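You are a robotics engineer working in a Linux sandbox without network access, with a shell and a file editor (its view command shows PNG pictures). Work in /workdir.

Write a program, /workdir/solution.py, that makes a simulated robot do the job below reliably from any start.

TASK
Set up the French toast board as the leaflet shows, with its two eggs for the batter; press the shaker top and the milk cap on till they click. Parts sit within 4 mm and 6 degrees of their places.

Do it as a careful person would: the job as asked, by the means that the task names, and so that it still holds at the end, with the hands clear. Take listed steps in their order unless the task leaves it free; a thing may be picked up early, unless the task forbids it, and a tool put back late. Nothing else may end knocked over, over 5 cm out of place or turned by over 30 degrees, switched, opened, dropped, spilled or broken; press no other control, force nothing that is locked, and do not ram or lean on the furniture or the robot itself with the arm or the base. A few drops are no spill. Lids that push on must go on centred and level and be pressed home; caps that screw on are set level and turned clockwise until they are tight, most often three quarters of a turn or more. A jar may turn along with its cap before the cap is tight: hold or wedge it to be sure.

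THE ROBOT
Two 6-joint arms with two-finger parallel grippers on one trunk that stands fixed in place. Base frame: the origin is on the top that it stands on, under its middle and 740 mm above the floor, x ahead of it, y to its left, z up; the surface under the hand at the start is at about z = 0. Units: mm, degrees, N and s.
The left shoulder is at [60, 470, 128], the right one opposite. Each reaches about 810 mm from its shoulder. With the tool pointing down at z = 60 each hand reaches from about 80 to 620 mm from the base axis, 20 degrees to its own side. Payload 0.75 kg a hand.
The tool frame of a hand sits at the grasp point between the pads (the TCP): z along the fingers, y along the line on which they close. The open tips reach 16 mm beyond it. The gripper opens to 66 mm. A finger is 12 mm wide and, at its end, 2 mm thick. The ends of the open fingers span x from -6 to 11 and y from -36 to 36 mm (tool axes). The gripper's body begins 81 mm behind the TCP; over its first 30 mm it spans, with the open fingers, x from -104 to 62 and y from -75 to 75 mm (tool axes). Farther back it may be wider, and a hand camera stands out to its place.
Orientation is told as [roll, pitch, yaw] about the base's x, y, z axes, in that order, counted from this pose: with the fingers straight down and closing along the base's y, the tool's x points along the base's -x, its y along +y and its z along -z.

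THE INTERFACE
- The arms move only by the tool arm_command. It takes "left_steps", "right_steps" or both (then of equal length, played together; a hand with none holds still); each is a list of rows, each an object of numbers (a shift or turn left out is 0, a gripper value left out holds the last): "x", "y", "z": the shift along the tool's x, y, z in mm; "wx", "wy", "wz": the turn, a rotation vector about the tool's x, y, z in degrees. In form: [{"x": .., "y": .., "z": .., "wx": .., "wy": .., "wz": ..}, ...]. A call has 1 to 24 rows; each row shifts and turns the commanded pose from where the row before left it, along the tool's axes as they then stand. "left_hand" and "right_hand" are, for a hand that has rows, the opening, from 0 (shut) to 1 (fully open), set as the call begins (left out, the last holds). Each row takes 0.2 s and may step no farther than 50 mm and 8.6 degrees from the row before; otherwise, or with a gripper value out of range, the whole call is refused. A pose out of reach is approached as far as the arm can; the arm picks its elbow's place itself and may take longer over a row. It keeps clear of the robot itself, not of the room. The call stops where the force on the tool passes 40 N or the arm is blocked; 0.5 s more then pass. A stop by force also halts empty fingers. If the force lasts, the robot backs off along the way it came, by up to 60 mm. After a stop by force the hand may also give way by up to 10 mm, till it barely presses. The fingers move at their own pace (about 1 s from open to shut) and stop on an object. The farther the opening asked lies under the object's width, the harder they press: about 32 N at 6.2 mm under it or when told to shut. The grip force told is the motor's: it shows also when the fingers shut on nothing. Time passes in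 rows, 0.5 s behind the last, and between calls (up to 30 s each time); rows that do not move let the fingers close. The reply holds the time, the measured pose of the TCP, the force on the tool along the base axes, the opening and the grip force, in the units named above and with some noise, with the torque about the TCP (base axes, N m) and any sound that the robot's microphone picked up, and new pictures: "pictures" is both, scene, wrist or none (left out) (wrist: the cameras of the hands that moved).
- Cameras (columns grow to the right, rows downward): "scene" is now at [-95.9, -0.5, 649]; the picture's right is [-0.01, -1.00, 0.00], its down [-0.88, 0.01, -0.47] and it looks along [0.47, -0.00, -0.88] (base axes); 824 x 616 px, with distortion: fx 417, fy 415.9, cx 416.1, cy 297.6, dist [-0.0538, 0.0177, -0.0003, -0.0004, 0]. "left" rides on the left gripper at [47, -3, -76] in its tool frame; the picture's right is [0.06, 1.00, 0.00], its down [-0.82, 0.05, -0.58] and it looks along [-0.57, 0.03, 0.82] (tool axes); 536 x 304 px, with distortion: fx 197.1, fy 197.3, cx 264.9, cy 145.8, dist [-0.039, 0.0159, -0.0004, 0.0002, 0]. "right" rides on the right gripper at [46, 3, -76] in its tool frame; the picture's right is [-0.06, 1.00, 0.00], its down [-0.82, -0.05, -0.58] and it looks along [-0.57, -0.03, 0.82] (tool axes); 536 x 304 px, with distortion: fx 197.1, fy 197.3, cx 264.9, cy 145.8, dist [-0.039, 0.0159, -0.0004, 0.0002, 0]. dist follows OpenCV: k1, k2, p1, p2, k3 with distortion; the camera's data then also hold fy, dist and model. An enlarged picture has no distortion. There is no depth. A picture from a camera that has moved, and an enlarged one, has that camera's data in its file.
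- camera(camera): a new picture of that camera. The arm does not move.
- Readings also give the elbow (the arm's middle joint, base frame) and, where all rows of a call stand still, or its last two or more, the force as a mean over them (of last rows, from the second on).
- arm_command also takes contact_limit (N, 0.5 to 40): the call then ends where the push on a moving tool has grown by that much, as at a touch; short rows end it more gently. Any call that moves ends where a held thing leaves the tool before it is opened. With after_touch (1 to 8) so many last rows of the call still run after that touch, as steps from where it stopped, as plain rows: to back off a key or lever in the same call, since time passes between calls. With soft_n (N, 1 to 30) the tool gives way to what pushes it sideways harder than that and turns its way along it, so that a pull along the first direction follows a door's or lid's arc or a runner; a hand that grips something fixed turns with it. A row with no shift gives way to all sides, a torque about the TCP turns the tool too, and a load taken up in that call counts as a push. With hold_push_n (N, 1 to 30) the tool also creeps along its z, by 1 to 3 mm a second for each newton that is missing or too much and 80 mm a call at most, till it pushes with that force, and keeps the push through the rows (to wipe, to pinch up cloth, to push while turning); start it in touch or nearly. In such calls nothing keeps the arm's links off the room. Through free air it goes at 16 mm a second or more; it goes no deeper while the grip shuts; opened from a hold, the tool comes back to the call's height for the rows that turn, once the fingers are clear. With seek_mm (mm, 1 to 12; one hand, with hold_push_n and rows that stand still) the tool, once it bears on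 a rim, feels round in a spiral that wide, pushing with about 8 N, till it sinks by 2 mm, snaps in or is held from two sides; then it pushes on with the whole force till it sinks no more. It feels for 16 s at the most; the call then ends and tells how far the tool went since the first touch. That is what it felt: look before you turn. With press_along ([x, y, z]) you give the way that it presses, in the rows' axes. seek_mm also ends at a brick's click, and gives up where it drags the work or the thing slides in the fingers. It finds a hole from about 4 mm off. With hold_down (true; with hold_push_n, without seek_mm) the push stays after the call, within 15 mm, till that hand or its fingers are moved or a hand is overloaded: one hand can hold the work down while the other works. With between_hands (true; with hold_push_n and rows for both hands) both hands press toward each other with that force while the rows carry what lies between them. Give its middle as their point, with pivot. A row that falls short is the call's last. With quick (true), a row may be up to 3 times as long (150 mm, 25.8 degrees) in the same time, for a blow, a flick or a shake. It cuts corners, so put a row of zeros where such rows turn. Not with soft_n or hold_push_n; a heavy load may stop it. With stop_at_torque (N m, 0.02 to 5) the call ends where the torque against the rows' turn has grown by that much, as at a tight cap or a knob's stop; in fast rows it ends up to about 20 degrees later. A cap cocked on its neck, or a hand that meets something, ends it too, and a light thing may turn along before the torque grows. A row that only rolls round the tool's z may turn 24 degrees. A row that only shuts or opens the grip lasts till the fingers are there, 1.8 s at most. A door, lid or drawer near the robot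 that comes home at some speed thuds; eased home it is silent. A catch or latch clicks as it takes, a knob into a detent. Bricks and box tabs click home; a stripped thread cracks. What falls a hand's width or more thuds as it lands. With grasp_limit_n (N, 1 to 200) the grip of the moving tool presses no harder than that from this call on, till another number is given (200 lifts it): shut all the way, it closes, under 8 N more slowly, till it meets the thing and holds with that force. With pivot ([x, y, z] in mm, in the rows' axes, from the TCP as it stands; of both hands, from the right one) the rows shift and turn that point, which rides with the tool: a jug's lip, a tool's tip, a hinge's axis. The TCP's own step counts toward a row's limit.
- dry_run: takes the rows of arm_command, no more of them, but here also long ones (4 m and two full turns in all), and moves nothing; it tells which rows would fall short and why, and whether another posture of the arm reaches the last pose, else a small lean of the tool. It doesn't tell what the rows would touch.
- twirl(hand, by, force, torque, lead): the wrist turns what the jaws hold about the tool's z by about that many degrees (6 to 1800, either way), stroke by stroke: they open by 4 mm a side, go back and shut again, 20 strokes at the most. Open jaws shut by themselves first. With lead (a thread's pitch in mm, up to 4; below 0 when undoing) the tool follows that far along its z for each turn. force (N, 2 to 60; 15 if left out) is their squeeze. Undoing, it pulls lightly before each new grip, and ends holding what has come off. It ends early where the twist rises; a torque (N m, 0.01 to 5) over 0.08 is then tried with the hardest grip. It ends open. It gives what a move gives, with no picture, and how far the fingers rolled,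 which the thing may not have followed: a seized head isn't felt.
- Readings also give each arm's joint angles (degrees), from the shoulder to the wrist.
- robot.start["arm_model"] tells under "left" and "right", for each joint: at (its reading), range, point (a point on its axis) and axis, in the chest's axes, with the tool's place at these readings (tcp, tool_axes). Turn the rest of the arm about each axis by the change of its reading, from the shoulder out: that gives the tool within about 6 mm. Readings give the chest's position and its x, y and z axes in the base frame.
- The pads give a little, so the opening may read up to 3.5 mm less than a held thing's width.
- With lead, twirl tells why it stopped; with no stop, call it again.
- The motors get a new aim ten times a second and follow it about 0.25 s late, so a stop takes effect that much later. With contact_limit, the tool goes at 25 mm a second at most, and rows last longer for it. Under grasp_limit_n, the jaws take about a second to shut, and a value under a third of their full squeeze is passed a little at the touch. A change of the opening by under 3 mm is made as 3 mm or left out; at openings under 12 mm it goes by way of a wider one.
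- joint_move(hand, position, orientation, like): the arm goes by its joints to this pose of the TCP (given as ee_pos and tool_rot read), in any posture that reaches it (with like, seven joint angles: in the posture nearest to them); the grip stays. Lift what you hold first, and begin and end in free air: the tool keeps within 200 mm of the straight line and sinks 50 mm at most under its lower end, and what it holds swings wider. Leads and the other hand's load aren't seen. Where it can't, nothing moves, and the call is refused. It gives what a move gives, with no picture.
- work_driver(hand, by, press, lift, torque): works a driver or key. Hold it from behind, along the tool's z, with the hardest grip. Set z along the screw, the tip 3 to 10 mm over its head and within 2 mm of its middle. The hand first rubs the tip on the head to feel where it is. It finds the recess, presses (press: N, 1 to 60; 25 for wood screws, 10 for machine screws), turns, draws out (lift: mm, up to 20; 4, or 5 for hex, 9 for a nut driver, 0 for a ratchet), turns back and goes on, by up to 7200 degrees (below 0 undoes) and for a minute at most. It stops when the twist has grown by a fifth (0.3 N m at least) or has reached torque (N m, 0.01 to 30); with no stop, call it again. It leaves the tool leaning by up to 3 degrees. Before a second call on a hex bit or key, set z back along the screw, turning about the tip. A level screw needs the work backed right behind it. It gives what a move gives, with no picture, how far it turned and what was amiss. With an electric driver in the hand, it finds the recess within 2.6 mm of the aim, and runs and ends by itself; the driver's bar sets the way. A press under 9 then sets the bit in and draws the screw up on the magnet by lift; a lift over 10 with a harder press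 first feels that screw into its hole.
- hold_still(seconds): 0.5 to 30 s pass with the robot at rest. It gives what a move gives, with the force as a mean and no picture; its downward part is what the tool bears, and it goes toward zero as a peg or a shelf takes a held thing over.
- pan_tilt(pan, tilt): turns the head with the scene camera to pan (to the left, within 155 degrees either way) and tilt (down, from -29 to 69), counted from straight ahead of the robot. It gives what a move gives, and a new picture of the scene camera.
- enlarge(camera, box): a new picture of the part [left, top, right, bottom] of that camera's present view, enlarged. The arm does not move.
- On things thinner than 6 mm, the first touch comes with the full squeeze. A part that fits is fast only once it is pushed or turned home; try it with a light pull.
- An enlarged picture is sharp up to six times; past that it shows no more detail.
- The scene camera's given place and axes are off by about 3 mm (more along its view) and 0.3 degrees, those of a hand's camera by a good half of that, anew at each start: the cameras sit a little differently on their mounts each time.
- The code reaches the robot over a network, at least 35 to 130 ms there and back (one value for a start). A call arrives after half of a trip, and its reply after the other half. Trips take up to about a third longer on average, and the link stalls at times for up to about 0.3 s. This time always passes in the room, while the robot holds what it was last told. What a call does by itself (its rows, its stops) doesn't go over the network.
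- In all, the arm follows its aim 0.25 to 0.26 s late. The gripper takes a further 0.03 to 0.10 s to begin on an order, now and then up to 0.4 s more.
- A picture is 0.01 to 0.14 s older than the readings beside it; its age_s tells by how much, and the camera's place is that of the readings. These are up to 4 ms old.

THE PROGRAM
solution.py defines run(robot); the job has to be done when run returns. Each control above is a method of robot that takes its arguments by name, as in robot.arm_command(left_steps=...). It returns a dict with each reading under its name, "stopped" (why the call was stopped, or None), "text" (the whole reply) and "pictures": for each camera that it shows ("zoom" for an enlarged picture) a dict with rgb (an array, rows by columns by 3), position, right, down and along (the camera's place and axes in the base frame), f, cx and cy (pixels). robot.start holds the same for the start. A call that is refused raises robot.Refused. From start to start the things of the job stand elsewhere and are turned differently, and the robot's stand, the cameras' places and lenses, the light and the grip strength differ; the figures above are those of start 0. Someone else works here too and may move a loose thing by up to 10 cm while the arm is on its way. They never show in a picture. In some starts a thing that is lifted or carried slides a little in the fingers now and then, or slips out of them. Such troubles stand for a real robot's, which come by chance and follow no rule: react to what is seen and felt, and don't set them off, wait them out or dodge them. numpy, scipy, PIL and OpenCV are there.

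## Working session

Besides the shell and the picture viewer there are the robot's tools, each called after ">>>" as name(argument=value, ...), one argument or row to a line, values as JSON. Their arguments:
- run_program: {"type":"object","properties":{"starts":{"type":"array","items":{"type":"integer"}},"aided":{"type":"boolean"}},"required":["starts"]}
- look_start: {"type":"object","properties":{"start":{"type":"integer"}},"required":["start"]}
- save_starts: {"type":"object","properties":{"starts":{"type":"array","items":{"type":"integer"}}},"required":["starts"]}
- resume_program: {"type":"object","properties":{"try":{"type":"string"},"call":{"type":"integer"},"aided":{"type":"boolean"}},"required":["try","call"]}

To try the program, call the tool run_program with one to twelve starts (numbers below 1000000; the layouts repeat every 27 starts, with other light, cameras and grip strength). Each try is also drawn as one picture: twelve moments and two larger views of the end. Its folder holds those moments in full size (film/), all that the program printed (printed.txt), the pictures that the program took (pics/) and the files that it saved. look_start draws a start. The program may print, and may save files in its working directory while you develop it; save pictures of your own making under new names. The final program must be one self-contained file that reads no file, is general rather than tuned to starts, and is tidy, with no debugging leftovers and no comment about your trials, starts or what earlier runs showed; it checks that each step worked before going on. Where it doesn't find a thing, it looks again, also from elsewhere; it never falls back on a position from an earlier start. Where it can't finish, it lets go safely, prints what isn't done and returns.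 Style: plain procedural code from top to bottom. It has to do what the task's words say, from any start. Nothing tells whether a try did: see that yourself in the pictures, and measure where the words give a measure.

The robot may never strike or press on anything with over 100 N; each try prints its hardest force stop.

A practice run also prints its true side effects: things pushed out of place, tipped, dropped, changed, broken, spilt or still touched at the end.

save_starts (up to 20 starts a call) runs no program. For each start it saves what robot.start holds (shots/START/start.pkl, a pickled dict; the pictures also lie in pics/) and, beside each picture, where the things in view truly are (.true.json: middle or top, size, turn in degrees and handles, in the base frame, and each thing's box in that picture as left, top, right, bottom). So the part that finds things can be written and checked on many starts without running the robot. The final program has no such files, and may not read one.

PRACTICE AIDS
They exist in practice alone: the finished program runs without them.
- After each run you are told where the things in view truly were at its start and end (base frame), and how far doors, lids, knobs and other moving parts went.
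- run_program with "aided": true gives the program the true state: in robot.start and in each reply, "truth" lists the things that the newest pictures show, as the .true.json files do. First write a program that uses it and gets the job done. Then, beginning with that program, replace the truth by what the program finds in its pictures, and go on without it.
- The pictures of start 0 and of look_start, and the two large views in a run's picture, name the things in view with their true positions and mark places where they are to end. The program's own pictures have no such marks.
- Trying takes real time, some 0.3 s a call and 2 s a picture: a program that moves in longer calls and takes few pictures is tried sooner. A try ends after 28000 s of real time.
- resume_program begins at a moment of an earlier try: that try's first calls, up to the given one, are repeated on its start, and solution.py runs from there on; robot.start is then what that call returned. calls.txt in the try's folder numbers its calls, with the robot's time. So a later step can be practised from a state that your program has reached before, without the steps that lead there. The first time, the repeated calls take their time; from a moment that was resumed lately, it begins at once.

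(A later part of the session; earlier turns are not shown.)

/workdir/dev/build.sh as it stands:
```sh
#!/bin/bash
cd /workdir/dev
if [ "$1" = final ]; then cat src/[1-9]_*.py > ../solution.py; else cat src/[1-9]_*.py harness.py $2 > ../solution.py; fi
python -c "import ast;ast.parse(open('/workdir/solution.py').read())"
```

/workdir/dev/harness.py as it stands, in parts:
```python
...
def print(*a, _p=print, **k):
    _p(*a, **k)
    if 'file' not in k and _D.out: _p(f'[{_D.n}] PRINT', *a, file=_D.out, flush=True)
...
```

```bash
cd /workdir/dev; cat src/8_*.py; cat harness.py; cat sum.sh part.sh
```

```text
def attempt(job, action, *arguments):
    """Carries the action out, and tells whether it went as planned."""
    try:
        action(job, *arguments)
    except (Setback, job.robot.Refused) as trouble:
        print(f"Setback: {trouble}")
        return False
    return True


def insist(job, action, *arguments):
    return any(attempt(job, action, *arguments) for _ in range(3))


# Looking with the hands

def look_at_board(job, arm):
    """Finds the arm's errors from views of the board in several postures."""
    maps, cloud = obstacles(job), hand_wire(66)
    middle = apply(job.board.pose, [0, 0, BOARD_TOP])
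    outward = np.degrees(np.arctan2(*(middle - arm.shoulder)[1::-1]))
    for swivel, slant in ((0, 10), (45, 25), (-45, 25)):
        attitude = turn([0, 0, outward + swivel]) @ turn([0, -slant, 0]) @ DOWN
        for distance in (150, 180, 210):
            tool = pose(middle - distance * attitude @ unit(np.array([-0.3, 0, 1])), attitude)
            above = way_in(arm, tool, cloud, maps)
            if above is not None:
                swing(job, arm, joints_for(arm, above))
                hand_view(job, arm)
                park(job, arm)
                break


def look_from_elsewhere(job):
    """Searches with the hands' cameras for the things that the scene camera doesn't show."""
    for arm in job.arms:
        for angle, reach in ((0, 240), (30, 300), (60, 340), (75, 280)):
            missing = [thing for thing in job.things if thing.pose is None]
            tool = pose(arm.shoulder) @ yawed(-arm.side * angle) @ pose([reach, 0, 140], DOWN)
            if missing and can_swing(arm, tool, hand_wire(66), obstacles(job), 25):
                view = attempt(job, swing, arm, joints_for(arm, tool)) and hand_view(job, arm)
                insist(job, park, arm)
                for thing in missing if view else ():
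                    search(job, thing, [view], False)


def spot(job, arm, thing, with_scene=False):
    """Makes sure where the resting thing is, with the hand's camera and if need be the scene camera too."""
    before, views = thing.pose, [hand_view(job, arm, thing)]
    if with_scene:
        views.append(close_view(job, thing, before))
    fit = fit_thing(job, thing, before, views, 3, 2.5 + with_scene, 0.5 + thing.lean / 3, 2)
    if fit.trust > 0.55 and np.linalg.norm((fit.pose - before) @ [*thing.kind.mark, 1]) < 6:
        thing.pose = fit.pose
    elif not with_scene:
        spot(job, arm, thing, True)
    else:
        thing.pose = fit.pose if fit.trust > 0.55 else None
        raise Setback(f"the {thing.name} is not where it was")


def check_hold(job, arm, thing):
    """Measures with both cameras how the thing sits in the fingers."""
    views = [hand_view(job, arm, thing)]
    guess = tool_pose(arm) @ arm.held
    views.append(close_view(job, thing, guess))
    spin = 3 if thing.kind.period else 0.01
    fit = fit_thing(job, thing, guess, views, 2.5, 3, 3, spin)
    if fit.share < 0.65:
        slid = fit_thing(job, thing, guess, views, 6, 9, 10, 3 * spin)
        slid = fit_thing(job, thing, slid.pose, views, 2.5, 3, 3, spin)
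        if slid.share > fit.share + 0.12:
            fit = slid
    if fit.trust < 0.5:
        raise Setback(f"the {thing.name} is not in the hand as it should be")
    arm.held = inverse(tool_pose(arm)) @ fit.pose


# Moving things

def height_over(arm, tool):
    return (tool_pose(arm) - tool)[2, 3]


def lower(job, arm, tool):
    """Feels the way straight down toward this pose till the hand bears; gives how far above it that is."""
    heights, sags, forces = [height_over(arm, tool)], [arm.sag], []
    while heights[-1] > -6:
        reply = follow(job, arm, [raised(tool, heights[-1] - depth) for depth in (1.5, 3)], 0.5)
        heights.append(height_over(arm, tool))
        sags.append(arm.sag)
        forces.append(reply[f"{arm.name}_wrist_force"][2])
        patience = 2 if heights[-1] < 2 else 4
        stuck = len(heights) > patience and heights[-1 - patience] - heights[-1] < 0.5 * patience
        if stuck or heights[-1] < 2 and forces[-1] > np.median(forces[:3]) + 4.5:
            arm.sag = sags[-1 - (patience if stuck else 1)]
            break
    follow(job, arm, [raised(tool, heights[-1])], 0)
    return heights[-1]


def pick(job, thing, plan):
    arm = plan.arm
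    set_fingers(job, arm, plan.gap)
    swing(job, arm, joints_for(arm, plan.come))
    spot(job, arm, thing, True)
    glide(job, arm, raised(thing.pose @ plan.grip, 45))
    settle(job, arm, raised(thing.pose @ plan.grip, 42), 1.5)
    spot(job, arm, thing)
    glide(job, arm, raised(thing.pose @ plan.grip, 3), 4, contact_limit=14)
    spot(job, arm, thing)
    settle(job, arm, thing.pose @ plan.grip, 1)
    held = inverse(tool_pose(arm)) @ thing.pose
    set_fingers(job, arm, 0, thing.kind.squeeze)
    if not max(plan.width - 5, 0.5) < arm.gap < plan.width + 1.5:
        raise Setback(f"the fingers haven't closed on the {thing.name} alone")
    arm.held, arm.least_gap = held, arm.gap / 3
    plan.origin, thing.pose, thing.lean = thing.pose, None, 9


def tip_in(job, arm, seat):
    """Dips a corner of the square foot into its hole, draws it against the walls, and rights it."""
    def tool(shift, depth, lean):
        return tipped(job, seat, shift, depth, lean) @ inverse(arm.held)

    glide(job, arm, tool(-3, -8, 12), 10)
    for depth in (-4, 0, 3.2):
        settle(job, arm, tool(-3, depth, 12), 1)
    follow(job, arm, paced([tool(-3, 3.2, 12), tool(3, 3.2, 12)], 2)
           + between(tool(3, 3.2, 12), tool(3, 5, 0), eased(8)), 0)


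def put(job, thing, plan):
    arm = plan.arm
    glide(job, arm, plan.across[0], 10)
    follow(job, arm, plan.across[1:])
    if in_place(plan.origin, plan.goal):
        lower(job, arm, plan.goal @ inverse(arm.held))
        return
    check_hold(job, arm, thing)
    for _ in range(3):
        glide(job, arm, raised(plan.goal, plan.entry + 13) @ inverse(arm.held), 10)
        settle(job, arm, raised(plan.goal, plan.entry + 11) @ inverse(arm.held), 2)
        check_hold(job, arm, thing)
        if plan.tips:
            tip_in(job, arm, plan.goal)
        if lower(job, arm, plan.goal @ inverse(arm.held)) < plan.entry - 4:
            return
    raise Setback(f"the {thing.name} doesn't go in")


def put_back(job, plan):
    arm = plan.arm
    if arm.held is None:
        return
    nearest = min(range(len(plan.across)), key=lambda k: np.abs(plan.across[k] - tool_pose(arm)).max())
    glide(job, arm, plan.across[nearest], 10)
    follow(job, arm, plan.across[nearest::-1])
    glide(job, arm, raised(plan.origin, 20) @ inverse(arm.held), 8)
    lower(job, arm, plan.origin @ inverse(arm.held))


def let_go(job, thing, plan):
    arm = plan.arm
    if arm.held is not None:
        thing.pose, arm.held = tool_pose(arm) @ arm.held, None
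    set_fingers(job, arm, plan.gap)


def withdraw(job, arm, thing):
    """Takes the empty hand out from among the things, looks back at this one, and parks."""
    tool, there = tool_pose(arm), [] if thing.pose is None else [body(thing)]
    way = way_out(arm, tool, hand_wire(arm.gap), obstacles(job, thing), there)
    for waypoint in way or [raised(tool, np.clip(260 - tool[2, 3], 0, 150))]:
        glide(job, arm, waypoint, 10)
    thing.glimpses = [hand_view(job, arm, thing)]
    park(job, arm)


def measure(job, thing):
    """Finds where the thing has come to rest, from the scene camera and the hand's last view."""
    if thing.pose is None:
        return
    fit = fit_thing(job, thing, thing.pose, [close_view(job, thing, thing.pose), *thing.glimpses], 2.5, 2.5, 2.5, 3)
    if fit.trust > 0.55:
        thing.pose, thing.lean, thing.glimpses = fit.pose, 0.2, []
    else:
        thing.pose, thing.lean = None, 9


def move(job, thing):
    seat = seat_pose(thing)
    plan = plan_move(job, thing, thing.pose, seat) or plan_relay(job, thing, seat)
    if plan is None:
        thing.pose = None
        raise Setback(f"there is no way to bring the {thing.name} to its place")
    clicks = job.clicks
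    if attempt(job, pick, thing, plan) and attempt(job, put, thing, plan):
        thing.tried, thing.clicked = True, job.clicks > clicks
    else:
        thing.failures.append(plan.origin @ plan.grip)
        insist(job, put_back, plan)
    let_go(job, thing, plan)
    insist(job, withdraw, plan.arm, thing)
    measure(job, thing)


def push_home(job, lid, plan):
    """Pushes with shut fingers straight down on the lid, ever harder, till it clicks."""
    arm, clicks = plan.arm, job.clicks
    set_fingers(job, arm, 0, 20)
    swing(job, arm, joints_for(arm, plan.come))
    glide(job, arm, raised(lid.pose @ plan.grip, 40))
    spot(job, arm, lid)
    tool = lid.pose @ plan.grip
    glide(job, arm, raised(tool, 12), 8)
    settle(job, arm, raised(tool, 10), 1.5)
    if lower(job, arm, tool) < -4:
        raise Setback(f"the fingers have missed the {lid.name}")
    rest = arm.sag
    rates = [true_tool(arm, arm.joints + nudge, arm.errors) - tool_pose(arm) for nudge in np.eye(6) / 100]
    give = -np.degrees(np.degrees(100 * np.array(rates)[:, 2, 3]) / STIFFNESS)
    try:
        for _ in range(24):
            arm.sag = arm.sag + 2.5 * give
            reply = follow(job, arm, [raised(tool, height_over(arm, tool))], 0.5)
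            if job.clicks > clicks or reply[f"{arm.name}_wrist_force"][2] > 37 or height_over(arm, tool) < -12:
                break
    finally:
        arm.sag = rest
    follow(job, arm, [raised(tool, height_over(arm, tool) + 2)], 0)


def press(job, lid):
    plan = plan_press(job, lid)
    if plan is None:
        raise Setback(f"there is no way to press the {lid.name}")
    clicks = job.clicks
    attempt(job, push_home, lid, plan)
    lid.clicked = job.clicks > clicks
    insist(job, withdraw, plan.arm, lid)
    measure(job, lid)


# The job

# The leaflet's steps: the part, what it sits on, its place there, and how deep it goes in
LEAFLET = [
    *(("tub", "board", (*at, HOLE_FLOOR), 14) for at in OVALS),
    *(("egg", "board", (*at, HOLE_FLOOR), 14) for at in EGG_HOLES),
    ("milk", "board", (*MILK_HOLE, HOLE_FLOOR), 14),
    ("cap", "milk", (0, 0, 101.3), 9),
    ("shaker", "board", (*SQUARE_HOLE, HOLE_FLOOR), 14),
    ("top", "shaker", (0, 0, 67), 12),
    ("vanilla", "board", (*VANILLA_HOLE, HOLE_FLOOR), 14),
    ("fork", "board", (*TUBE, BOARD_TOP), 42),
]


def make_thing(name, **more):
    """Lean is how far its tilt is in doubt, glimpses are views of it from the hand that left it."""
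    return Record(name=name, kind=KINDS[name], pose=None, lean=0.2, glimpses=[], tried=False, **more)


def make_job(robot):
    job = Record(robot=robot, level=np.eye(4), clicks=0, parts=[],
                 board=make_thing("board"), trays=[make_thing("tray"), make_thing("tray")],
                 arms=[make_arm("left", 1, [200, 560, 260]), make_arm("right", -1, [250, -480, 300])])
    for name, on, place, entry in LEAFLET:
        base = next(thing for thing in [job.board, *job.parts] if thing.name == on)
        job.parts.append(make_thing(name, base=base, seat=pose(place), entry=entry, clicked=False, attempts=0, failures=[]))
    job.things = [job.board, *job.trays, *job.parts]
    return job


def share_out(job):
    """Gives each of two like parts the nearer of their places."""
    for one, other in zip(job.parts, job.parts[1:]):
        if one.name == other.name and one.pose is not None and other.pose is not None:
            ways = np.sqrt([[np.linalg.norm((part.pose - seat_pose(owner))[:3, 3]) for owner in (one, other)]
                            for part in (one, other)])
            if ways[0, 1] + ways[1, 0] < ways[0, 0] + ways[1, 1]:
                one.pose, one.lean, other.pose, other.lean = other.pose, other.lean, one.pose, one.lean


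def is_seated(part):
    if part.pose is None or seat_pose(part) is None:
        return False
    period, spin = part.kind.period, heading(inverse(seat_pose(part)) @ part.pose)
    wrong = abs((spin + period / 2) % period - period / 2) if period else 0
    return in_place(part.pose, seat_pose(part)) and (wrong < 5 or part.kind.spins and part.attempts > 4)


def is_done(job, part):
    return is_seated(part) and (part.clicked or part.base is job.board)


def work(job):
    """Takes the steps in their order, each till it is done; gives the parts that aren't."""
    while True:
        share_out(job)
        todo = [part for part in job.parts if not is_done(job, part)]
        if not todo or todo[0].attempts == 6:
            return todo
        part = todo[0]
        if part.pose is None or seat_pose(part) is None or job.board.pose is None:
            survey(job)
            look_from_elsewhere(job)
        else:
            attempt(job, press if is_seated(part) else move, part)
            survey(job)
        part.attempts += 1


def run(robot):
    job = make_job(robot)
    read(job, robot.start)
    for arm in job.arms:
        insist(job, park, arm)
    job.whole = robot.pan_tilt(pan=0, tilt=54)["pictures"]["scene"]
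    survey(job)
    if job.board.pose is None:
        look_from_elsewhere(job)
    if job.board.pose is None:
        print("Nothing is done: the board was not found.")
        return
    for arm in job.arms:
        if not attempt(job, look_at_board, arm):
            insist(job, park, arm)
    look_from_elsewhere(job)
    left = work(job)
    print("Not done: " + ", ".join(part.name for part in left) if left else "The board is set up.")


# ---- development harness ----
import sys as _sys, time as _time, pickle as _pickle
_sys.path.insert(0, '/workdir/dev')
np.set_printoptions(linewidth=220, suppress=True, precision=2)
_D = Record(out=None, job=None, n=0, t0=_time.time(), truth=[], pic=0)
def dbg(*a): print(f"[{_D.n}]", *a, file=_D.out, flush=True)
class _Log:
    def __init__(s, robot):
        s._r = robot; s.start = robot.start; s.Refused = robot.Refused; s._f = open('log.pkl', 'wb'); s._put('start', {}, robot.start)
    def _put(s, name, kw, r):
        q = dict(r); q['pictures'] = {c: {k: v for k, v in p.items() if k != 'rgb'} for c, p in r.get('pictures', {}).items()}
        _pickle.dump((_D.n, name, kw, q), s._f); s._f.flush()
        if r.get('pictures'): _D.truth = r.get('truth', []); _D.pic += 1
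        if r.get('stopped'): dbg('STOPPED', r['stopped'])
        for k in r:
            if 'sound' in k or 'heard' in k or 'click' in k: dbg('SOUND', r[k], 'F', r['left_wrist_force'], r['right_wrist_force'])
    def __getattr__(s, name):
        def call(**kw):
            _D.n += 1
            r = getattr(s._r, name)(**kw); s._put(name, kw, r); return r
        return call
_TN = {'board': 'station board', 'tub': 'dipping tub', 'vanilla': 'vanilla bottle', 'cap': 'milk bottle cap', 'shaker': 'square cinnamon shaker', 'milk': 'small milk bottle', 'egg': 'white egg', 'fork': 'beating fork', 'top': 'shaker top', 'tray': 'tray'}
_MID = {'board': 36, 'tub': 38.5, 'vanilla': 44.5, 'cap': 6.2, 'shaker': 39.5, 'milk': 55, 'egg': 28, 'fork': 88, 'top': 8.2, 'tray': 6}
def _truth(thing):
    c = apply(thing.pose, [0, 0, _MID[thing.name]]); ts = [t for t in _D.truth if _TN[thing.name] in t['name'] and 'centre' in t]
    if not ts: return ''
    t = min(ts, key=lambda t: np.linalg.norm(c - t['centre']))
    return f"| e-t {(c - t['centre']).round(1)} yaw {t.get('yaw')} tilt {t.get('tilt')} z {t.get('foot_top_z')[0]}"
def _overlay(tag, views, bodies, others):
    ims = []
    for v in views:
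        im = np.clip(v.image - 25, 0, 255).astype(np.uint8)
        P, n, _ = edge_points(v, bodies, others, 6)
        if len(P):
            uv = project(v, P); r, g = edge_offsets(v, uv, n, 2); ok = (np.abs(r) < 1.2) & (alignment(v.grain, uv, n) > 0.1)
            for (a, b), k in zip(uv, ok): cv2.circle(im, (int(a * 16), int(b * 16)), 14, (0, 255, 255) if k else (255, 0, 255), -1, cv2.LINE_AA, 4)
        ims.append(cv2.resize(im, (int(im.shape[1] * 400 / im.shape[0]), 400), interpolation=cv2.INTER_AREA if im.shape[0] > 400 else cv2.INTER_CUBIC))
    cv2.imwrite(f'o{_D.n:04d}_{tag}.jpg', np.hstack(ims)[..., ::-1], [1, 88])
def _wrap(name):
    def deco(f):
        g = globals()[name]; globals()[name] = lambda *a, **k: f(g, *a, **k)
    return deco
@_wrap('match')
def _(g, views, bodies, others, pivot, spread):
    f = _D.fit = g(views, bodies, others, pivot, spread)
    _overlay('cal' if spread.shape[1] > 6 else 'fit', views, [(s, getattr(f, 'change', np.eye(4)) @ T) for s, T in bodies], others)
    f.twist = spread @ f.amounts if f.count else None
    return f
@_wrap('fit_thing')
def _(g, job, thing, guess, views, *a, **k):
    r = g(job, thing, guess, views, *a, **k); f = _D.fit; t = Record(name=thing.name, pose=r.pose)
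    dbg('  fit', _sys._getframe(3 if _sys._getframe(2).f_code.co_name == 'refine' else 2).f_code.co_name, thing.name, len(views), f'share {r.share:.2f}/{f.outline:.2f} n {f.count} d', None if f.twist is None else f.twist.round(1), r.pose[:3, 3].round(1), f'yaw {heading(r.pose):.1f} tilt {tilt(r.pose[:3,2]):.1f}', _truth(t))
    return r
@_wrap('hand_view')
def _(g, job, arm, *a, **k):
    v = g(job, arm, *a, **k); f = _D.fit
    dbg('  cal', arm.name, f'share {f.share:.2f} n {f.count} d', None if f.twist is None else f.twist.round(1), 'off', arm.errors[:6].round(1))
    return v
@_wrap('likeness')
def _(g, job, thing, views):
    r = g(job, thing, views); _D.hm.append(f'{thing.name[:3]} {r:.2f}'); return r
@_wrap('in_reach')
def _(g, job, arm, tool):
    r = g(job, arm, tool)
    if not r: dbg('  unreachable', arm.name, tool[:3, 3].round(), joints_for(arm, tool).round())
    return r
@_wrap('survey')
def _(g, job):
    _D.hm = []; g(job); dbg('SURVEY', *_D.hm)
    for p in job.parts:
        if p.tried and p.pose is not None and seat_pose(p) is not None and (p is _D.part or not is_seated(p)):
            dbg('SEAT', p.name, twist_of(inverse(seat_pose(p)) @ p.pose, np.zeros(3)).round(1), is_seated(p), p.clicked)
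_D.part = None
@_wrap('plan_move')
def _(g, job, thing, origin, *a, **k):
    t = _time.time(); p = g(job, thing, origin, *a, **k); _D.part = thing
    if _sys._getframe(2).f_code.co_name == 'plan_relay' and (p is None or origin is not thing.pose): return p
    dbg('PLAN', thing.name, None if p is None else f"{p.arm.name} gap {p.gap} tilt {tilt(-(origin @ p.grip)[:3,2]):.0f} q {joints_for(p.arm, origin @ p.grip).round()} -> {joints_for(p.arm, p.goal @ p.grip).round()}", f'{_time.time()-t:.1f}s total {_time.time()-_D.t0:.0f}s pics {_D.pic}')
    _D.goal = None if p is None else p.goal
    return p
@_wrap('follow')
def _(g, job, arm, path, *a, **k):
    r = g(job, arm, path, *a, **k); T = tool_pose(arm)
    if arm.held is None: dbg('    go', len(path), 'miss', twist_of(T @ inverse(path[-1]), path[-1][:3, 3]).round(1), f'z {T[2,3]:.1f} F', np.array(r[arm.name + '_wrist_force']))
    else: dbg('    go', len(path), 'part-goal', twist_of(T @ arm.held @ inverse(_D.goal), _D.goal[:3, 3]).round(1), 'F', np.array(r[arm.name + '_wrist_force']), 'gap', arm.gap)
    return r
@_wrap('lower')
def _(g, *a):
    h = g(*a); dbg('  LOWER', round(h, 1)); return h
@_wrap('set_fingers')
def _(g, job, arm, *a, **k):
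    r = g(job, arm, *a, **k); dbg('  fingers', a, 'gap', arm.gap, 'force', r[arm.name + '_grasp_force']); return r
@_wrap('share_out')
def _(g, job):
    _pickle.dump(dict(n=_D.n, job={k: v for k, v in vars(job).items() if k not in ('robot', 'arms', 'things', 'parts', 'board', 'trays')},
        items=[{k: v for k, v in vars(x).items() if k not in ('kind', 'base', 'seat', 'entry')} for x in job.arms + job.things]), open(f'state{_D.n}.pkl', 'wb'))
    g(job)
def print(*a, _p=print, **k):
    _p(*a, **k)
    if 'file' not in k and _D.out: _p(f'[{_D.n}] PRINT', *a, file=_D.out, flush=True)
@_wrap('run')
def _(g, robot):
    _D.out = open('debug.txt', 'w')
    try:
        if robot.start['time'] > 0:
            path = open('/workdir/dev/resume.txt').read().strip(); st = _pickle.load(open(path, 'rb')); _D.n = st['n']
            job = make_job(_Log(robot)); vars(job).update(st['job'])
            for a, b in zip(job.arms + job.things, st['items']): vars(a).update(b)
            dbg('RESUMED', path, [p.name for p in work(job)])
        else: g(_Log(robot))
    finally: dbg('END', f'{_time.time()-_D.t0:.0f}s pics {_D.pic}')
#!/bin/bash
# sum.sh run [from] [to]
awk -F'[][]' -v a=${2:-0} -v b=${3:-99999} '$2>=a && $2<=b' /workdir/runs/$1/debug.txt | grep -E "PLAN|SEAT|LOWER|SOUND|PRINT|STOP|END" | sed 's/  */ /g; s/ total [0-9]*s pics [0-9]*//' | cut -c1-130 | grep -v "PLAN.*None" | uniq | head -n 60
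#!/bin/bash
awk -F'[][]' -v a=$2 -v b=$3 '$2>=a && $2<=b' /workdir/runs/$1/debug.txt | grep -vE "${4:-fit search}" | sed 's/  */ /g; s/\[ /[/g; s/ off \[.*//' | cut -c1-175 | head -n 70
```

```bash
cd /workdir/dev; ./build.sh; tail -5 ../solution.py | head -3
```

```text
            job = make_job(_Log(robot)); vars(job).update(st['job'])
            for a, b in zip(job.arms + job.things, st['items']): vars(a).update(b)
            dbg('RESUMED', path, [p.name for p in work(job)])
```

>>> run_program(
  starts=[9,13,20,0,18,12],
  aided=true,
)

```text
start 9: the program ran to its end; ended at 757 s after 686 calls; force stops 0; side effects: none; picture: runs/022_start9/film.png
truly, at the start (base frame, mm): station board middle [342.0, -10.0, 36.0], turned -94.0 degrees; dipping tub middle [466.0, 332.0, 42.0], turned -95.0 degrees; dipping tub middle [447.0, -345.0, 42.0], turned -90.0 degrees; white egg middle [358.0, 387.0, 32.0], turned -95.0 degrees; white egg middle [350.0, 298.0, 32.0], turned -95.0 degrees; small milk bottle middle [329.0, -276.0, 59.0], turned -90.0 degrees; square cinnamon shaker middle [329.0, -350.0, 44.0], turned -90.0 degrees; vanilla bottle middle [328.0, -418.0, 49.0], turned -90.0 degrees; beating fork middle [275.0, 349.0, 18.0], turned 175.0 degrees; milk bottle cap middle [76.0, -302.0, 6.0], turned 109.0 degrees; shaker top middle [253.0, -262.0, 12.0], turned -129.0 degrees; french toast board leaflet middle [637.0, -6.0, 133.0], turned -89.0 degrees; milk and spice tray middle [359.0, -345.0, 6.0], turned -90.0 degrees; egg tray middle [379.0, 340.0, 8.0], turned -95.0 degrees
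truly, at the end (base frame, mm): station board middle [342.0, -10.0, 36.0], turned -94.0 degrees; dipping tub middle [395.0, 81.0, 54.0], turned -96.0 degrees; dipping tub middle [379.0, -108.0, 54.0], turned -94.0 degrees; white egg middle [283.0, 96.0, 44.0], turned -145.0 degrees; white egg middle [287.0, 159.0, 44.0], turned -115.0 degrees; small milk bottle middle [275.0, 17.0, 71.0], turned -92.0 degrees; square cinnamon shaker middle [271.0, -58.0, 56.0], turned -94.0 degrees; vanilla bottle middle [266.0, -122.0, 61.0], turned -95.0 degrees; beating fork middle [261.0, -177.0, 118.0], turned -94.0 degrees; milk bottle cap middle [275.0, 17.0, 123.0], turned 14.0 degrees; shaker top middle [271.0, -58.0, 91.0], turned -103.0 degrees; yellow napkin middle [136.0, 749.0, 24.0], its own corners [[103.0, 779.0, 1.0], [124.0, 631.0, 5.0], [165.0, 775.0, 59.0], [144.0, 873.0, -11.0]], 22% lying open; milk and spice tray middle [359.0, -345.0, 6.0], turned -90.0 degrees; egg tray middle [379.0, 340.0, 8.0], turned -95.0 degrees
Setback: the tub is not where it was
The board is set up.

start 13: the program ran to its end; ended at 942 s after 796 calls; force stops 0; side effects: none; picture: runs/022_start13/film.png
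truly, at the start (base frame, mm): station board middle [368.0, 95.0, 36.0], turned -91.0 degrees; dipping tub middle [434.0, 456.0, 42.0], turned -91.0 degrees; dipping tub middle [478.0, -271.0, 42.0], turned -84.0 degrees; white egg middle [322.0, 503.0, 32.0], turned -91.0 degrees; white egg middle [321.0, 413.0, 32.0], turned -91.0 degrees; small milk bottle middle [353.0, -216.0, 59.0], turned -84.0 degrees; square cinnamon shaker middle [361.0, -290.0, 44.0], turned -84.0 degrees; vanilla bottle middle [368.0, -357.0, 49.0], turned -84.0 degrees; beating fork middle [242.0, 458.0, 18.0], turned 179.0 degrees; milk bottle cap middle [251.0, -214.0, 10.0], turned -40.0 degrees; shaker top middle [181.0, -324.0, 8.0], turned -20.0 degrees; milk and spice tray middle [390.0, -281.0, 6.0], turned -84.0 degrees; french toast board leaflet middle [634.0, 75.0, 133.0], turned -90.0 degrees; egg tray middle [346.0, 457.0, 8.0], turned -91.0 degrees
truly, at the end (base frame, mm): station board middle [368.0, 95.0, 36.0], turned -91.0 degrees; dipping tub middle [415.0, 188.0, 54.0], turned -92.0 degrees; dipping tub middle [411.0, -1.0, 54.0], turned -92.0 degrees; white egg middle [303.0, 197.0, 44.0], turned -151.0 degrees; white egg middle [304.0, 261.0, 44.0], turned -121.0 degrees; small milk bottle middle [300.0, 118.0, 71.0], turned -92.0 degrees; square cinnamon shaker middle [299.0, 43.0, 56.0], turned -92.0 degrees; vanilla bottle middle [299.0, -22.0, 61.0], turned -92.0 degrees; beating fork middle [297.0, -75.0, 118.0], turned -91.0 degrees; milk bottle cap middle [300.0, 118.0, 123.0], turned 30.0 degrees; shaker top middle [299.0, 43.0, 91.0], turned 69.0 degrees; egg tray middle [346.0, 457.0, 8.0], turned -91.0 degrees; milk and spice tray middle [390.0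, -281.0, 6.0], turned -84.0 degrees; yellow napkin middle [136.0, 849.0, 24.0], its own corners [[103.0, 879.0, 1.0], [124.0, 731.0, 5.0], [165.0, 875.0, 59.0], [144.0, 973.0, -11.0]], 22% lying open
Setback: the cap is not where it was
Setback: the fork is not in the hand as it should be
The board is set up.

start 20: the program ran to its end; ended at 852 s after 768 calls; force stops 0; side effects: none; picture: runs/022_start20/film.png
truly, at the start (base frame, mm): station board middle [310.0, -93.0, 36.0], turned 0.0 degrees; dipping tub middle [473.0, 302.0, 42.0], turned -89.0 degrees; dipping tub middle [494.0, -431.0, 42.0], turned -98.0 degrees; white egg middle [360.0, 346.0, 32.0], turned -89.0 degrees; white egg middle [361.0, 256.0, 32.0], turned -89.0 degrees; small milk bottle middle [386.0, -347.0, 59.0], turned -98.0 degrees; square cinnamon shaker middle [376.0, -421.0, 44.0], turned -98.0 degrees; vanilla bottle middle [367.0, -488.0, 49.0], turned -98.0 degrees; beating fork middle [281.0, 300.0, 18.0], turned -179.0 degrees; milk bottle cap middle [173.0, -332.0, 6.0], turned 2.0 degrees; shaker top middle [79.0, -336.0, 8.0], turned 46.0 degrees; french toast board leaflet middle [630.0, -60.0, 133.0], turned -90.0 degrees; milk and spice tray middle [406.0, -419.0, 6.0], turned -98.0 degrees; egg tray middle [385.0, 301.0, 8.0], turned -89.0 degrees
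truly, at the end (base frame, mm): station board middle [310.0, -93.0, 36.0], turned 0.0 degrees; dipping tub middle [405.0, -49.0, 54.0], turned 178.0 degrees; dipping tub middle [215.0, -47.0, 54.0], turned 0.0 degrees; white egg middle [144.0, -161.0, 44.0], turned -120.0 degrees; white egg middle [209.0, -161.0, 44.0], turned -156.0 degrees; small milk bottle middle [287.0, -161.0, 71.0], turned 0.0 degrees; square cinnamon shaker middle [363.0, -161.0, 56.0], turned -90.0 degrees; vanilla bottle middle [427.0, -162.0, 61.0], turned 0.0 degrees; beating fork middle [481.0, -160.0, 118.0], turned -180.0 degrees; milk bottle cap middle [287.0, -161.0, 123.0], turned 31.0 degrees; shaker top middle [363.0, -161.0, 91.0], turned -74.0 degrees; yellow napkin middle [136.0, 699.0, 24.0], its own corners [[103.0, 729.0, 1.0], [124.0, 581.0, 5.0], [165.0, 725.0, 59.0], [144.0, 823.0, -11.0]], 22% lying open; milk and spice tray middle [399.0, -441.0, 6.0], turned -100.0 degrees; egg tray middle [385.0, 301.0, 8.0], turned -89.0 degrees
Setback: the left hand has lost its hold
The board is set up.

start 0: the program ran to its end; ended at 890 s after 781 calls; force stops 0; side effects: none; picture: runs/022_start0/film.png
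truly, at the start (base frame, mm): station board middle [298.0, 48.0, 36.0], turned -172.0 degrees; dipping tub middle [453.0, 385.0, 42.0], turned -74.0 degrees; dipping tub middle [478.0, -365.0, 42.0], turned -84.0 degrees; white egg middle [332.0, 398.0, 32.0], turned -74.0 degrees; white egg middle [357.0, 312.0, 32.0], turned -74.0 degrees; small milk bottle middle [353.0, -310.0, 59.0], turned -84.0 degrees; square cinnamon shaker middle [361.0, -383.0, 44.0], turned -84.0 degrees; vanilla bottle middle [368.0, -451.0, 49.0], turned -84.0 degrees; beating fork middle [268.0, 334.0, 18.0], turned -164.0 degrees; milk bottle cap middle [284.0, -321.0, 10.0], turned 138.0 degrees; shaker top middle [108.0, -337.0, 8.0], turned -129.0 degrees; milk and spice tray middle [390.0, -374.0, 6.0], turned -84.0 degrees; french toast board leaflet middle [630.0, -10.0, 133.0], turned -90.0 degrees; egg tray middle [369.0, 362.0, 8.0], turned -74.0 degrees
truly, at the end (base frame, mm): station board middle [298.0, 48.0, 36.0], turned -172.0 degrees; dipping tub middle [399.0, 17.0, 54.0], turned -172.0 degrees; dipping tub middle [211.0, -10.0, 54.0], turned 9.0 degrees; white egg middle [450.0, 140.0, 44.0], turned -83.0 degrees; white egg middle [386.0, 131.0, 44.0], turned -81.0 degrees; small milk bottle middle [311.0, 119.0, 71.0], turned 7.0 degrees; square cinnamon shaker middle [234.0, 108.0, 56.0], turned 9.0 degrees; vanilla bottle middle [172.0, 99.0, 61.0], turned 7.0 degrees; beating fork middle [118.0, 93.0, 118.0], turned 8.0 degrees; milk bottle cap middle [311.0, 119.0, 123.0], turned -125.0 degrees; shaker top middle [234.0, 108.0, 91.0], turned 0.0 degrees; yellow napkin middle [136.0, 749.0, 24.0], its own corners [[103.0, 779.0, 1.0], [124.0, 631.0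, 5.0], [165.0, 775.0, 59.0], [144.0, 873.0, -11.0]], 22% lying open; milk and spice tray middle [390.0, -374.0, 6.0], turned -84.0 degrees; egg tray middle [369.0, 362.0, 8.0], turned -74.0 degrees
The board is set up.

start 18: the program ran to its end; ended at 813 s after 763 calls; force stops 0; side effects: none; picture: runs/022_start18/film.png
truly, at the start (base frame, mm): station board middle [217.0, 86.0, 36.0], turned 96.0 degrees; dipping tub middle [417.0, 479.0, 42.0], turned -86.0 degrees; dipping tub middle [443.0, -271.0, 42.0], turned -84.0 degrees; white egg middle [301.0, 515.0, 32.0], turned -86.0 degrees; white egg middle [308.0, 426.0, 32.0], turned -86.0 degrees; small milk bottle middle [318.0, -216.0, 59.0], turned -84.0 degrees; square cinnamon shaker middle [326.0, -290.0, 44.0], turned -84.0 degrees; vanilla bottle middle [333.0, -357.0, 49.0], turned -84.0 degrees; beating fork middle [225.0, 464.0, 18.0], turned -176.0 degrees; milk bottle cap middle [134.0, -314.0, 6.0], turned -117.0 degrees; shaker top middle [91.0, -187.0, 8.0], turned -54.0 degrees; milk and spice tray middle [355.0, -281.0, 6.0], turned -84.0 degrees; french toast board leaflet middle [585.0, 79.0, 133.0], turned -88.0 degrees; egg tray middle [329.0, 473.0, 8.0], turned -86.0 degrees
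truly, at the end (base frame, mm): station board middle [217.0, 86.0, 36.0], turned 96.0 degrees; dipping tub middle [163.0, 177.0, 54.0], turned -84.0 degrees; dipping tub middle [183.0, -12.0, 54.0], turned -83.0 degrees; white egg middle [303.0, -71.0, 44.0], turned 176.0 degrees; white egg middle [296.0, -6.0, 44.0], turned -124.0 degrees; small milk bottle middle [286.0, 71.0, 71.0], turned -85.0 degrees; square cinnamon shaker middle [280.0, 147.0, 56.0], turned -84.0 degrees; vanilla bottle middle [273.0, 210.0, 61.0], turned -85.0 degrees; beating fork middle [265.0, 264.0, 118.0], turned -84.0 degrees; milk bottle cap middle [286.0, 71.0, 123.0], turned -20.0 degrees; shaker top middle [280.0, 147.0, 91.0], turned -123.0 degrees; egg tray middle [329.0, 473.0, 8.0], turned -86.0 degrees; milk and spice tray middle [355.0, -281.0, 6.0], turned -84.0 degrees; yellow napkin middle [86.0, 849.0, 24.0], its own corners [[53.0, 879.0, 1.0], [74.0, 731.0, 5.0], [115.0, 875.0, 59.0], [94.0, 973.0, -11.0]], 22% lying open
Setback: it found no way there; nothing moved
The board is set up.

start 12: the program ran to its end; ended at 942 s after 872 calls; force stops 0; side effects: none; picture: runs/022_start12/film.png
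truly, at the start (base frame, mm): station board middle [288.0, 56.0, 36.0], turned -155.0 degrees; dipping tub middle [431.0, 408.0, 42.0], turned -98.0 degrees; dipping tub middle [484.0, -306.0, 42.0], turned -84.0 degrees; white egg middle [326.0, 468.0, 32.0], turned -98.0 degrees; white egg middle [313.0, 379.0, 32.0], turned -98.0 degrees; small milk bottle middle [359.0, -251.0, 59.0], turned -84.0 degrees; square cinnamon shaker middle [367.0, -324.0, 44.0], turned -84.0 degrees; vanilla bottle middle [375.0, -392.0, 49.0], turned -84.0 degrees; beating fork middle [241.0, 435.0, 18.0], turned 172.0 degrees; milk bottle cap middle [91.0, -309.0, 6.0], turned -87.0 degrees; shaker top middle [119.0, -224.0, 8.0], turned -6.0 degrees; french toast board leaflet middle [632.0, 81.0, 133.0], turned -89.0 degrees; milk and spice tray middle [396.0, -315.0, 6.0], turned -84.0 degrees; egg tray middle [344.0, 420.0, 8.0], turned -98.0 degrees
truly, at the end (base frame, mm): station board middle [288.0, 56.0, 36.0], turned -155.0 degrees; dipping tub middle [394.0, 55.0, 54.0], turned -154.0 degrees; dipping tub middle [221.0, -24.0, 54.0], turned 24.0 degrees; white egg middle [409.0, 188.0, 44.0], turned -149.0 degrees; white egg middle [350.0, 159.0, 44.0], turned -134.0 degrees; small milk bottle middle [279.0, 128.0, 71.0], turned 25.0 degrees; square cinnamon shaker middle [210.0, 95.0, 56.0], turned -65.0 degrees; vanilla bottle middle [152.0, 67.0, 61.0], turned 24.0 degrees; beating fork middle [104.0, 46.0, 118.0], turned 25.0 degrees; milk bottle cap middle [279.0, 128.0, 123.0], turned 147.0 degrees; shaker top middle [210.0, 95.0, 91.0], turned -41.0 degrees; egg tray middle [344.0, 420.0, 8.0], turned -98.0 degrees; milk and spice tray middle [396.0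, -315.0, 6.0], turned -84.0 degrees
The board is set up.
```

```bash
cd /workdir/dev; ./sum.sh 022_start20; echo; ./sum.sh 022_start13 | tail -32
```

```text
[54] PLAN tub right gap 32 tilt 15 q [ 1. 4. 119. 3. 43. -101.] -> [ 58. 12. 106. 14. 54. -148.] 0.9s
[91] LOWER -1.5
[101] SEAT tub [ 0.1 2.2 -1.6 0.5 1.7 -179.8] True False
[103] PLAN tub left gap 32 tilt 17 q [ 38. 21. 95. -20. 64. -3.] -> [ 60. 34. 71. -4. 60. -79.] 1.0s
[143] LOWER 2.5
[153] SEAT tub [ 0.1 -0.2 -0.3 0.7 -0.3 -2.4] True False
[155] PLAN egg left gap 66 tilt 22 q [ 10. 2. 131. 29. 44. -86.] -> [ 79. 51. 46. 10. 65. -29.] 2.2s
[189] LOWER -0.3
[199] SEAT egg [ -1.5 -0.6 0.2 0.1 0.4 -29.8] True False
[201] PLAN egg left gap 55 tilt 22 q [ 26. 6. 125. 26. 39. -68.] -> [ 74. 54. 40. 6. 67. -17.] 3.7s
[218] STOPPED stopped in row 7 (left hand): the held thing left the tool; the commanded pose is now the measured one
[218] PRINT Setback: the left hand has lost its hold
[232] PLAN egg right gap 66 tilt 47 q [67. 61. 39. 9. 33. -9.] -> [ 41. 17. 116. 42. 70. 47.] 1.4s
[278] LOWER 0.0
[288] SEAT egg [ -1.3 -0.2 0.5 0.3 -0.1 149.7] True False
[290] PLAN milk right gap 57 tilt 0 q [ 20. 3. 109. 0. 68. 28.] -> [ 53. 8. 100. 0. 72. -37.] 2.4s
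[330] LOWER 0.9
[340] SEAT milk [ -1.7 0.1 0.7 -0.3 -0.1 -179.8] True False
[342] PLAN cap right gap 63 tilt 12 q [ 55. -8. 145. -5. 55. -18.] -> [ 58. 13. 92. -8. 84. -46.] 1.5s
[376] LOWER 1.0
[386] SEAT cap [ 0.2 0.2 1. -0.1 -0.3 -150. ] True False
[398] LOWER 1.4
[405] SOUND snap F [0.0, 0.6, 0.6] [0.2, 0.6, 15.7]
[415] SEAT cap [ -0. -0. -0.2 -0.1 -0.3 -150. ] True True
[417] PLAN shaker right gap 56 tilt 0 q [ 9. -0. 118. 0. 63. 0.] -> [45. 19. 90. 0. 72. 30.] 1.4s
[461] LOWER 0.4
[471] SEAT shaker [-0.6 -0.2 -0.1 -0.1 -0.1 0.5] True False
[475] PLAN top right gap 61.4 tilt 22 q [ 73. -8. 148. 6. 62. 9.] -> [35. 17. 95. 24. 69. 85.] 1.2s
[514] LOWER 1.7
[524] SEAT top [ -0.2 0.5 1.4 -1.4 0.6 -120.2] True False
[539] LOWER 0.9
[544] SOUND snap F [0.0, -0.6, 0.1] [1.2, -2.2, 12.4]
[554] SEAT top [ -0.4 0.1 0.1 -1.5 0.7 -120.4] True True
[556] PLAN vanilla right gap 44 tilt 0 q [ -3. -3. 120. 0. 63. 4.] -> [ 40. 28. 75. 0. 78. -51.] 2.1s
[597] LOWER 0.4
[607] SEAT vanilla [-0.5 -0.5 -0. 0.1 -0.2 0.1] True False
[611] PLAN fork left gap 36.6 tilt 17 q [ 37. 7. 124. -8. 67. 131.] -> [ 71. 22. 103. -19. 53. 82.] 1.4s
[651] LOWER 2.3
[661] SEAT fork [-181.4 241. -23.4 -0. -89.7 0.2] False False
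[663] PLAN fork right gap 36.6 tilt 15 q [ 76. 52. 48. -14. 77. 78.] -> [ 16. 28. 112. 105. 58. 40.] 1.2s
[717] LOWER 1.0
[728] SEAT fork [ 0.7 2.5 1.5 1.3 1. -106.7] False False
[730] PLAN fork right gap 32 tilt 22 q [ 43. 25. 63. -18. 81. 60.] -> [ 29. 26. 61. 20. 83. -62.] 0.7s
[758] LOWER 1.6
[768] SEAT fork [-0.6 1.3 0.8 -0.1 -0.5 0.2] True False
[768] PRINT The board is set up.
[768] END 1092s pics 213

[326] PRINT Setback: the cap is not where it was
[338] PLAN cap right gap 63 tilt 32 q [ 57. 7. 132. -40. 50. 119.] -> [ 71. 39. 54. -12. 60. 31.] 1.7s
[372] LOWER 16.0
[381] LOWER 26.3
[397] LOWER 2.3
[407] SEAT cap [ -0.4 0.7 2.3 -0.2 0.2 -14.8] True False
[421] LOWER 0.1
[428] SOUND snap F [-1.0, 3.4, 16.8] [-0.4, 0.3, 0.7]
[438] SEAT cap [ 0. 0.1 0.1 -0.4 0.3 -14.7] True True
[440] PLAN shaker right gap 56 tilt 12 q [ 23. 0. 118. 16. 56. -65.] -> [ 63. 36. 61. 6. 72. -12.] 1.5s
[488] LOWER -0.5
[498] SEAT shaker [-0.2 -0.5 -0. -0.3 -0.2 89.4] True False
[500] PLAN top right gap 61.4 tilt 22 q [ 64. -3. 142. -13. 60. -31.] -> [ 70. 36. 64. -16. 71. -118.] 1.9s
[544] LOWER -0.5
[554] SEAT top [ 0.6 -0.2 0.4 -0.1 -0.1 90.1] True False
[567] LOWER 0.4
[573] SOUND snap F [1.7, -1.4, 13.1] [1.6, 0.5, 0.7]
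[583] SEAT top [-0.1 -0.2 0.3 -0.2 0.3 90. ] True True
[585] PLAN vanilla right gap 44 tilt 0 q [ 19. 1. 116. 4. 63. -33.] -> [60. 32. 66. 4. 82. 16.] 2.5s
[626] LOWER 0.6
[636] SEAT vanilla [ 0.8 -0. 0.1 -0.1 0.2 179.9] True False
[641] PLAN fork left gap 36.6 tilt 38 q [ 29. -0. 144. -36. 67. 136.] -> [ 81. 38. 74. -61. 59. -89.] 1.8s
[663] PRINT Setback: the fork is not in the hand as it should be
[678] LOWER -0.8
[691] PLAN fork left gap 36.6 tilt 38 q [ 29. 1. 143. -35. 67. -45.] -> [ 81. 38. 73. -60. 59. 90.] 1.3s
[744] LOWER 3.9
[754] SEAT fork [ 0. 1. 4. 1.8 1.1 -104.8] False False
[756] PLAN fork right gap 32 tilt 12 q [ 57. 12. 81. 5. 77. -18.] -> [62. 16. 75. -7. 85. 63.] 0.8s
[785] LOWER -2.7
[796] SEAT fork [ 0.1 -0.4 0. -0.1 -0.8 -1.3] True False
[796] PRINT The board is set up.
[796] END 1193s pics 212
```

View /workdir/runs/022_start20/film.png

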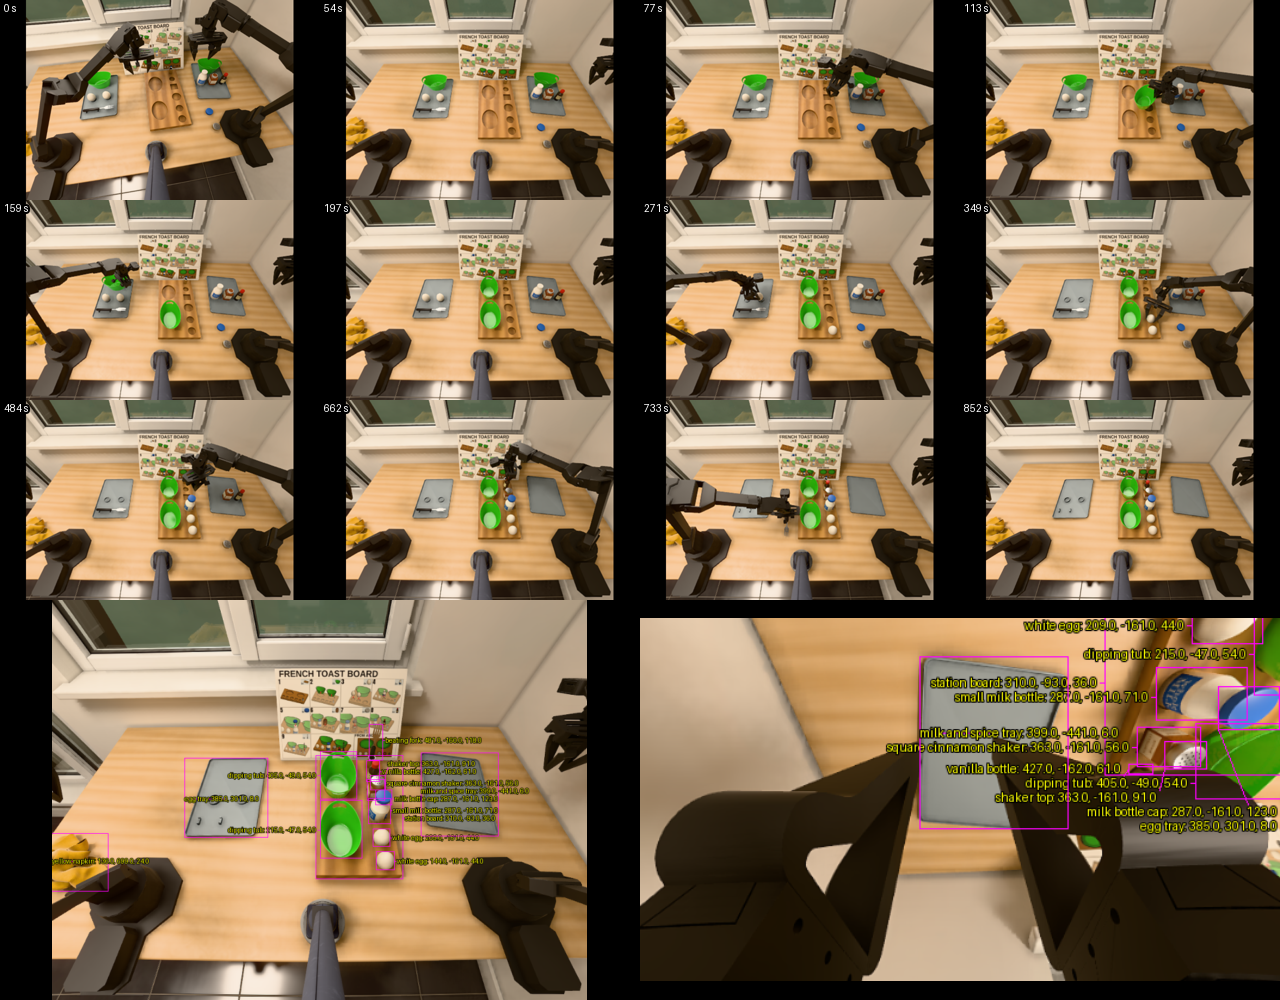

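```bash
cd /workdir/dev; cat > moved.py <<'EOF'
import pickle, sys, numpy as np
def load(run):
    f=open(f'/workdir/runs/{run}/log.pkl','rb'); L=[]
    while True:
        try: L.append(pickle.load(f))
        except EOFError: return L
for run in sys.argv[1:]:
    last={}
    for n,name,kw,r in load(run):
        if not r.get('pictures'): continue
        for t in r.get('truth',[]):
            if ('tray' in t['name'] or 'station' in t['name'] or 'leaflet' in t['name']) and 'centre' in t:
                c=np.array(t['centre'])
                if t['name'] in last and np.linalg.norm(c-last[t['name']][0])>1.0: print(run,last[t['name']][1],n,t['name'],(c-last[t['name']][0]).round(1),t.get('yaw'))
                last[t['name']]=c,n
EOF
python moved.py 022_start{9,13,20,0,18,12} | head -30
```

```text
022_start20 695 722 milk and spice tray [ -7. -22.   0.] -100.0
```

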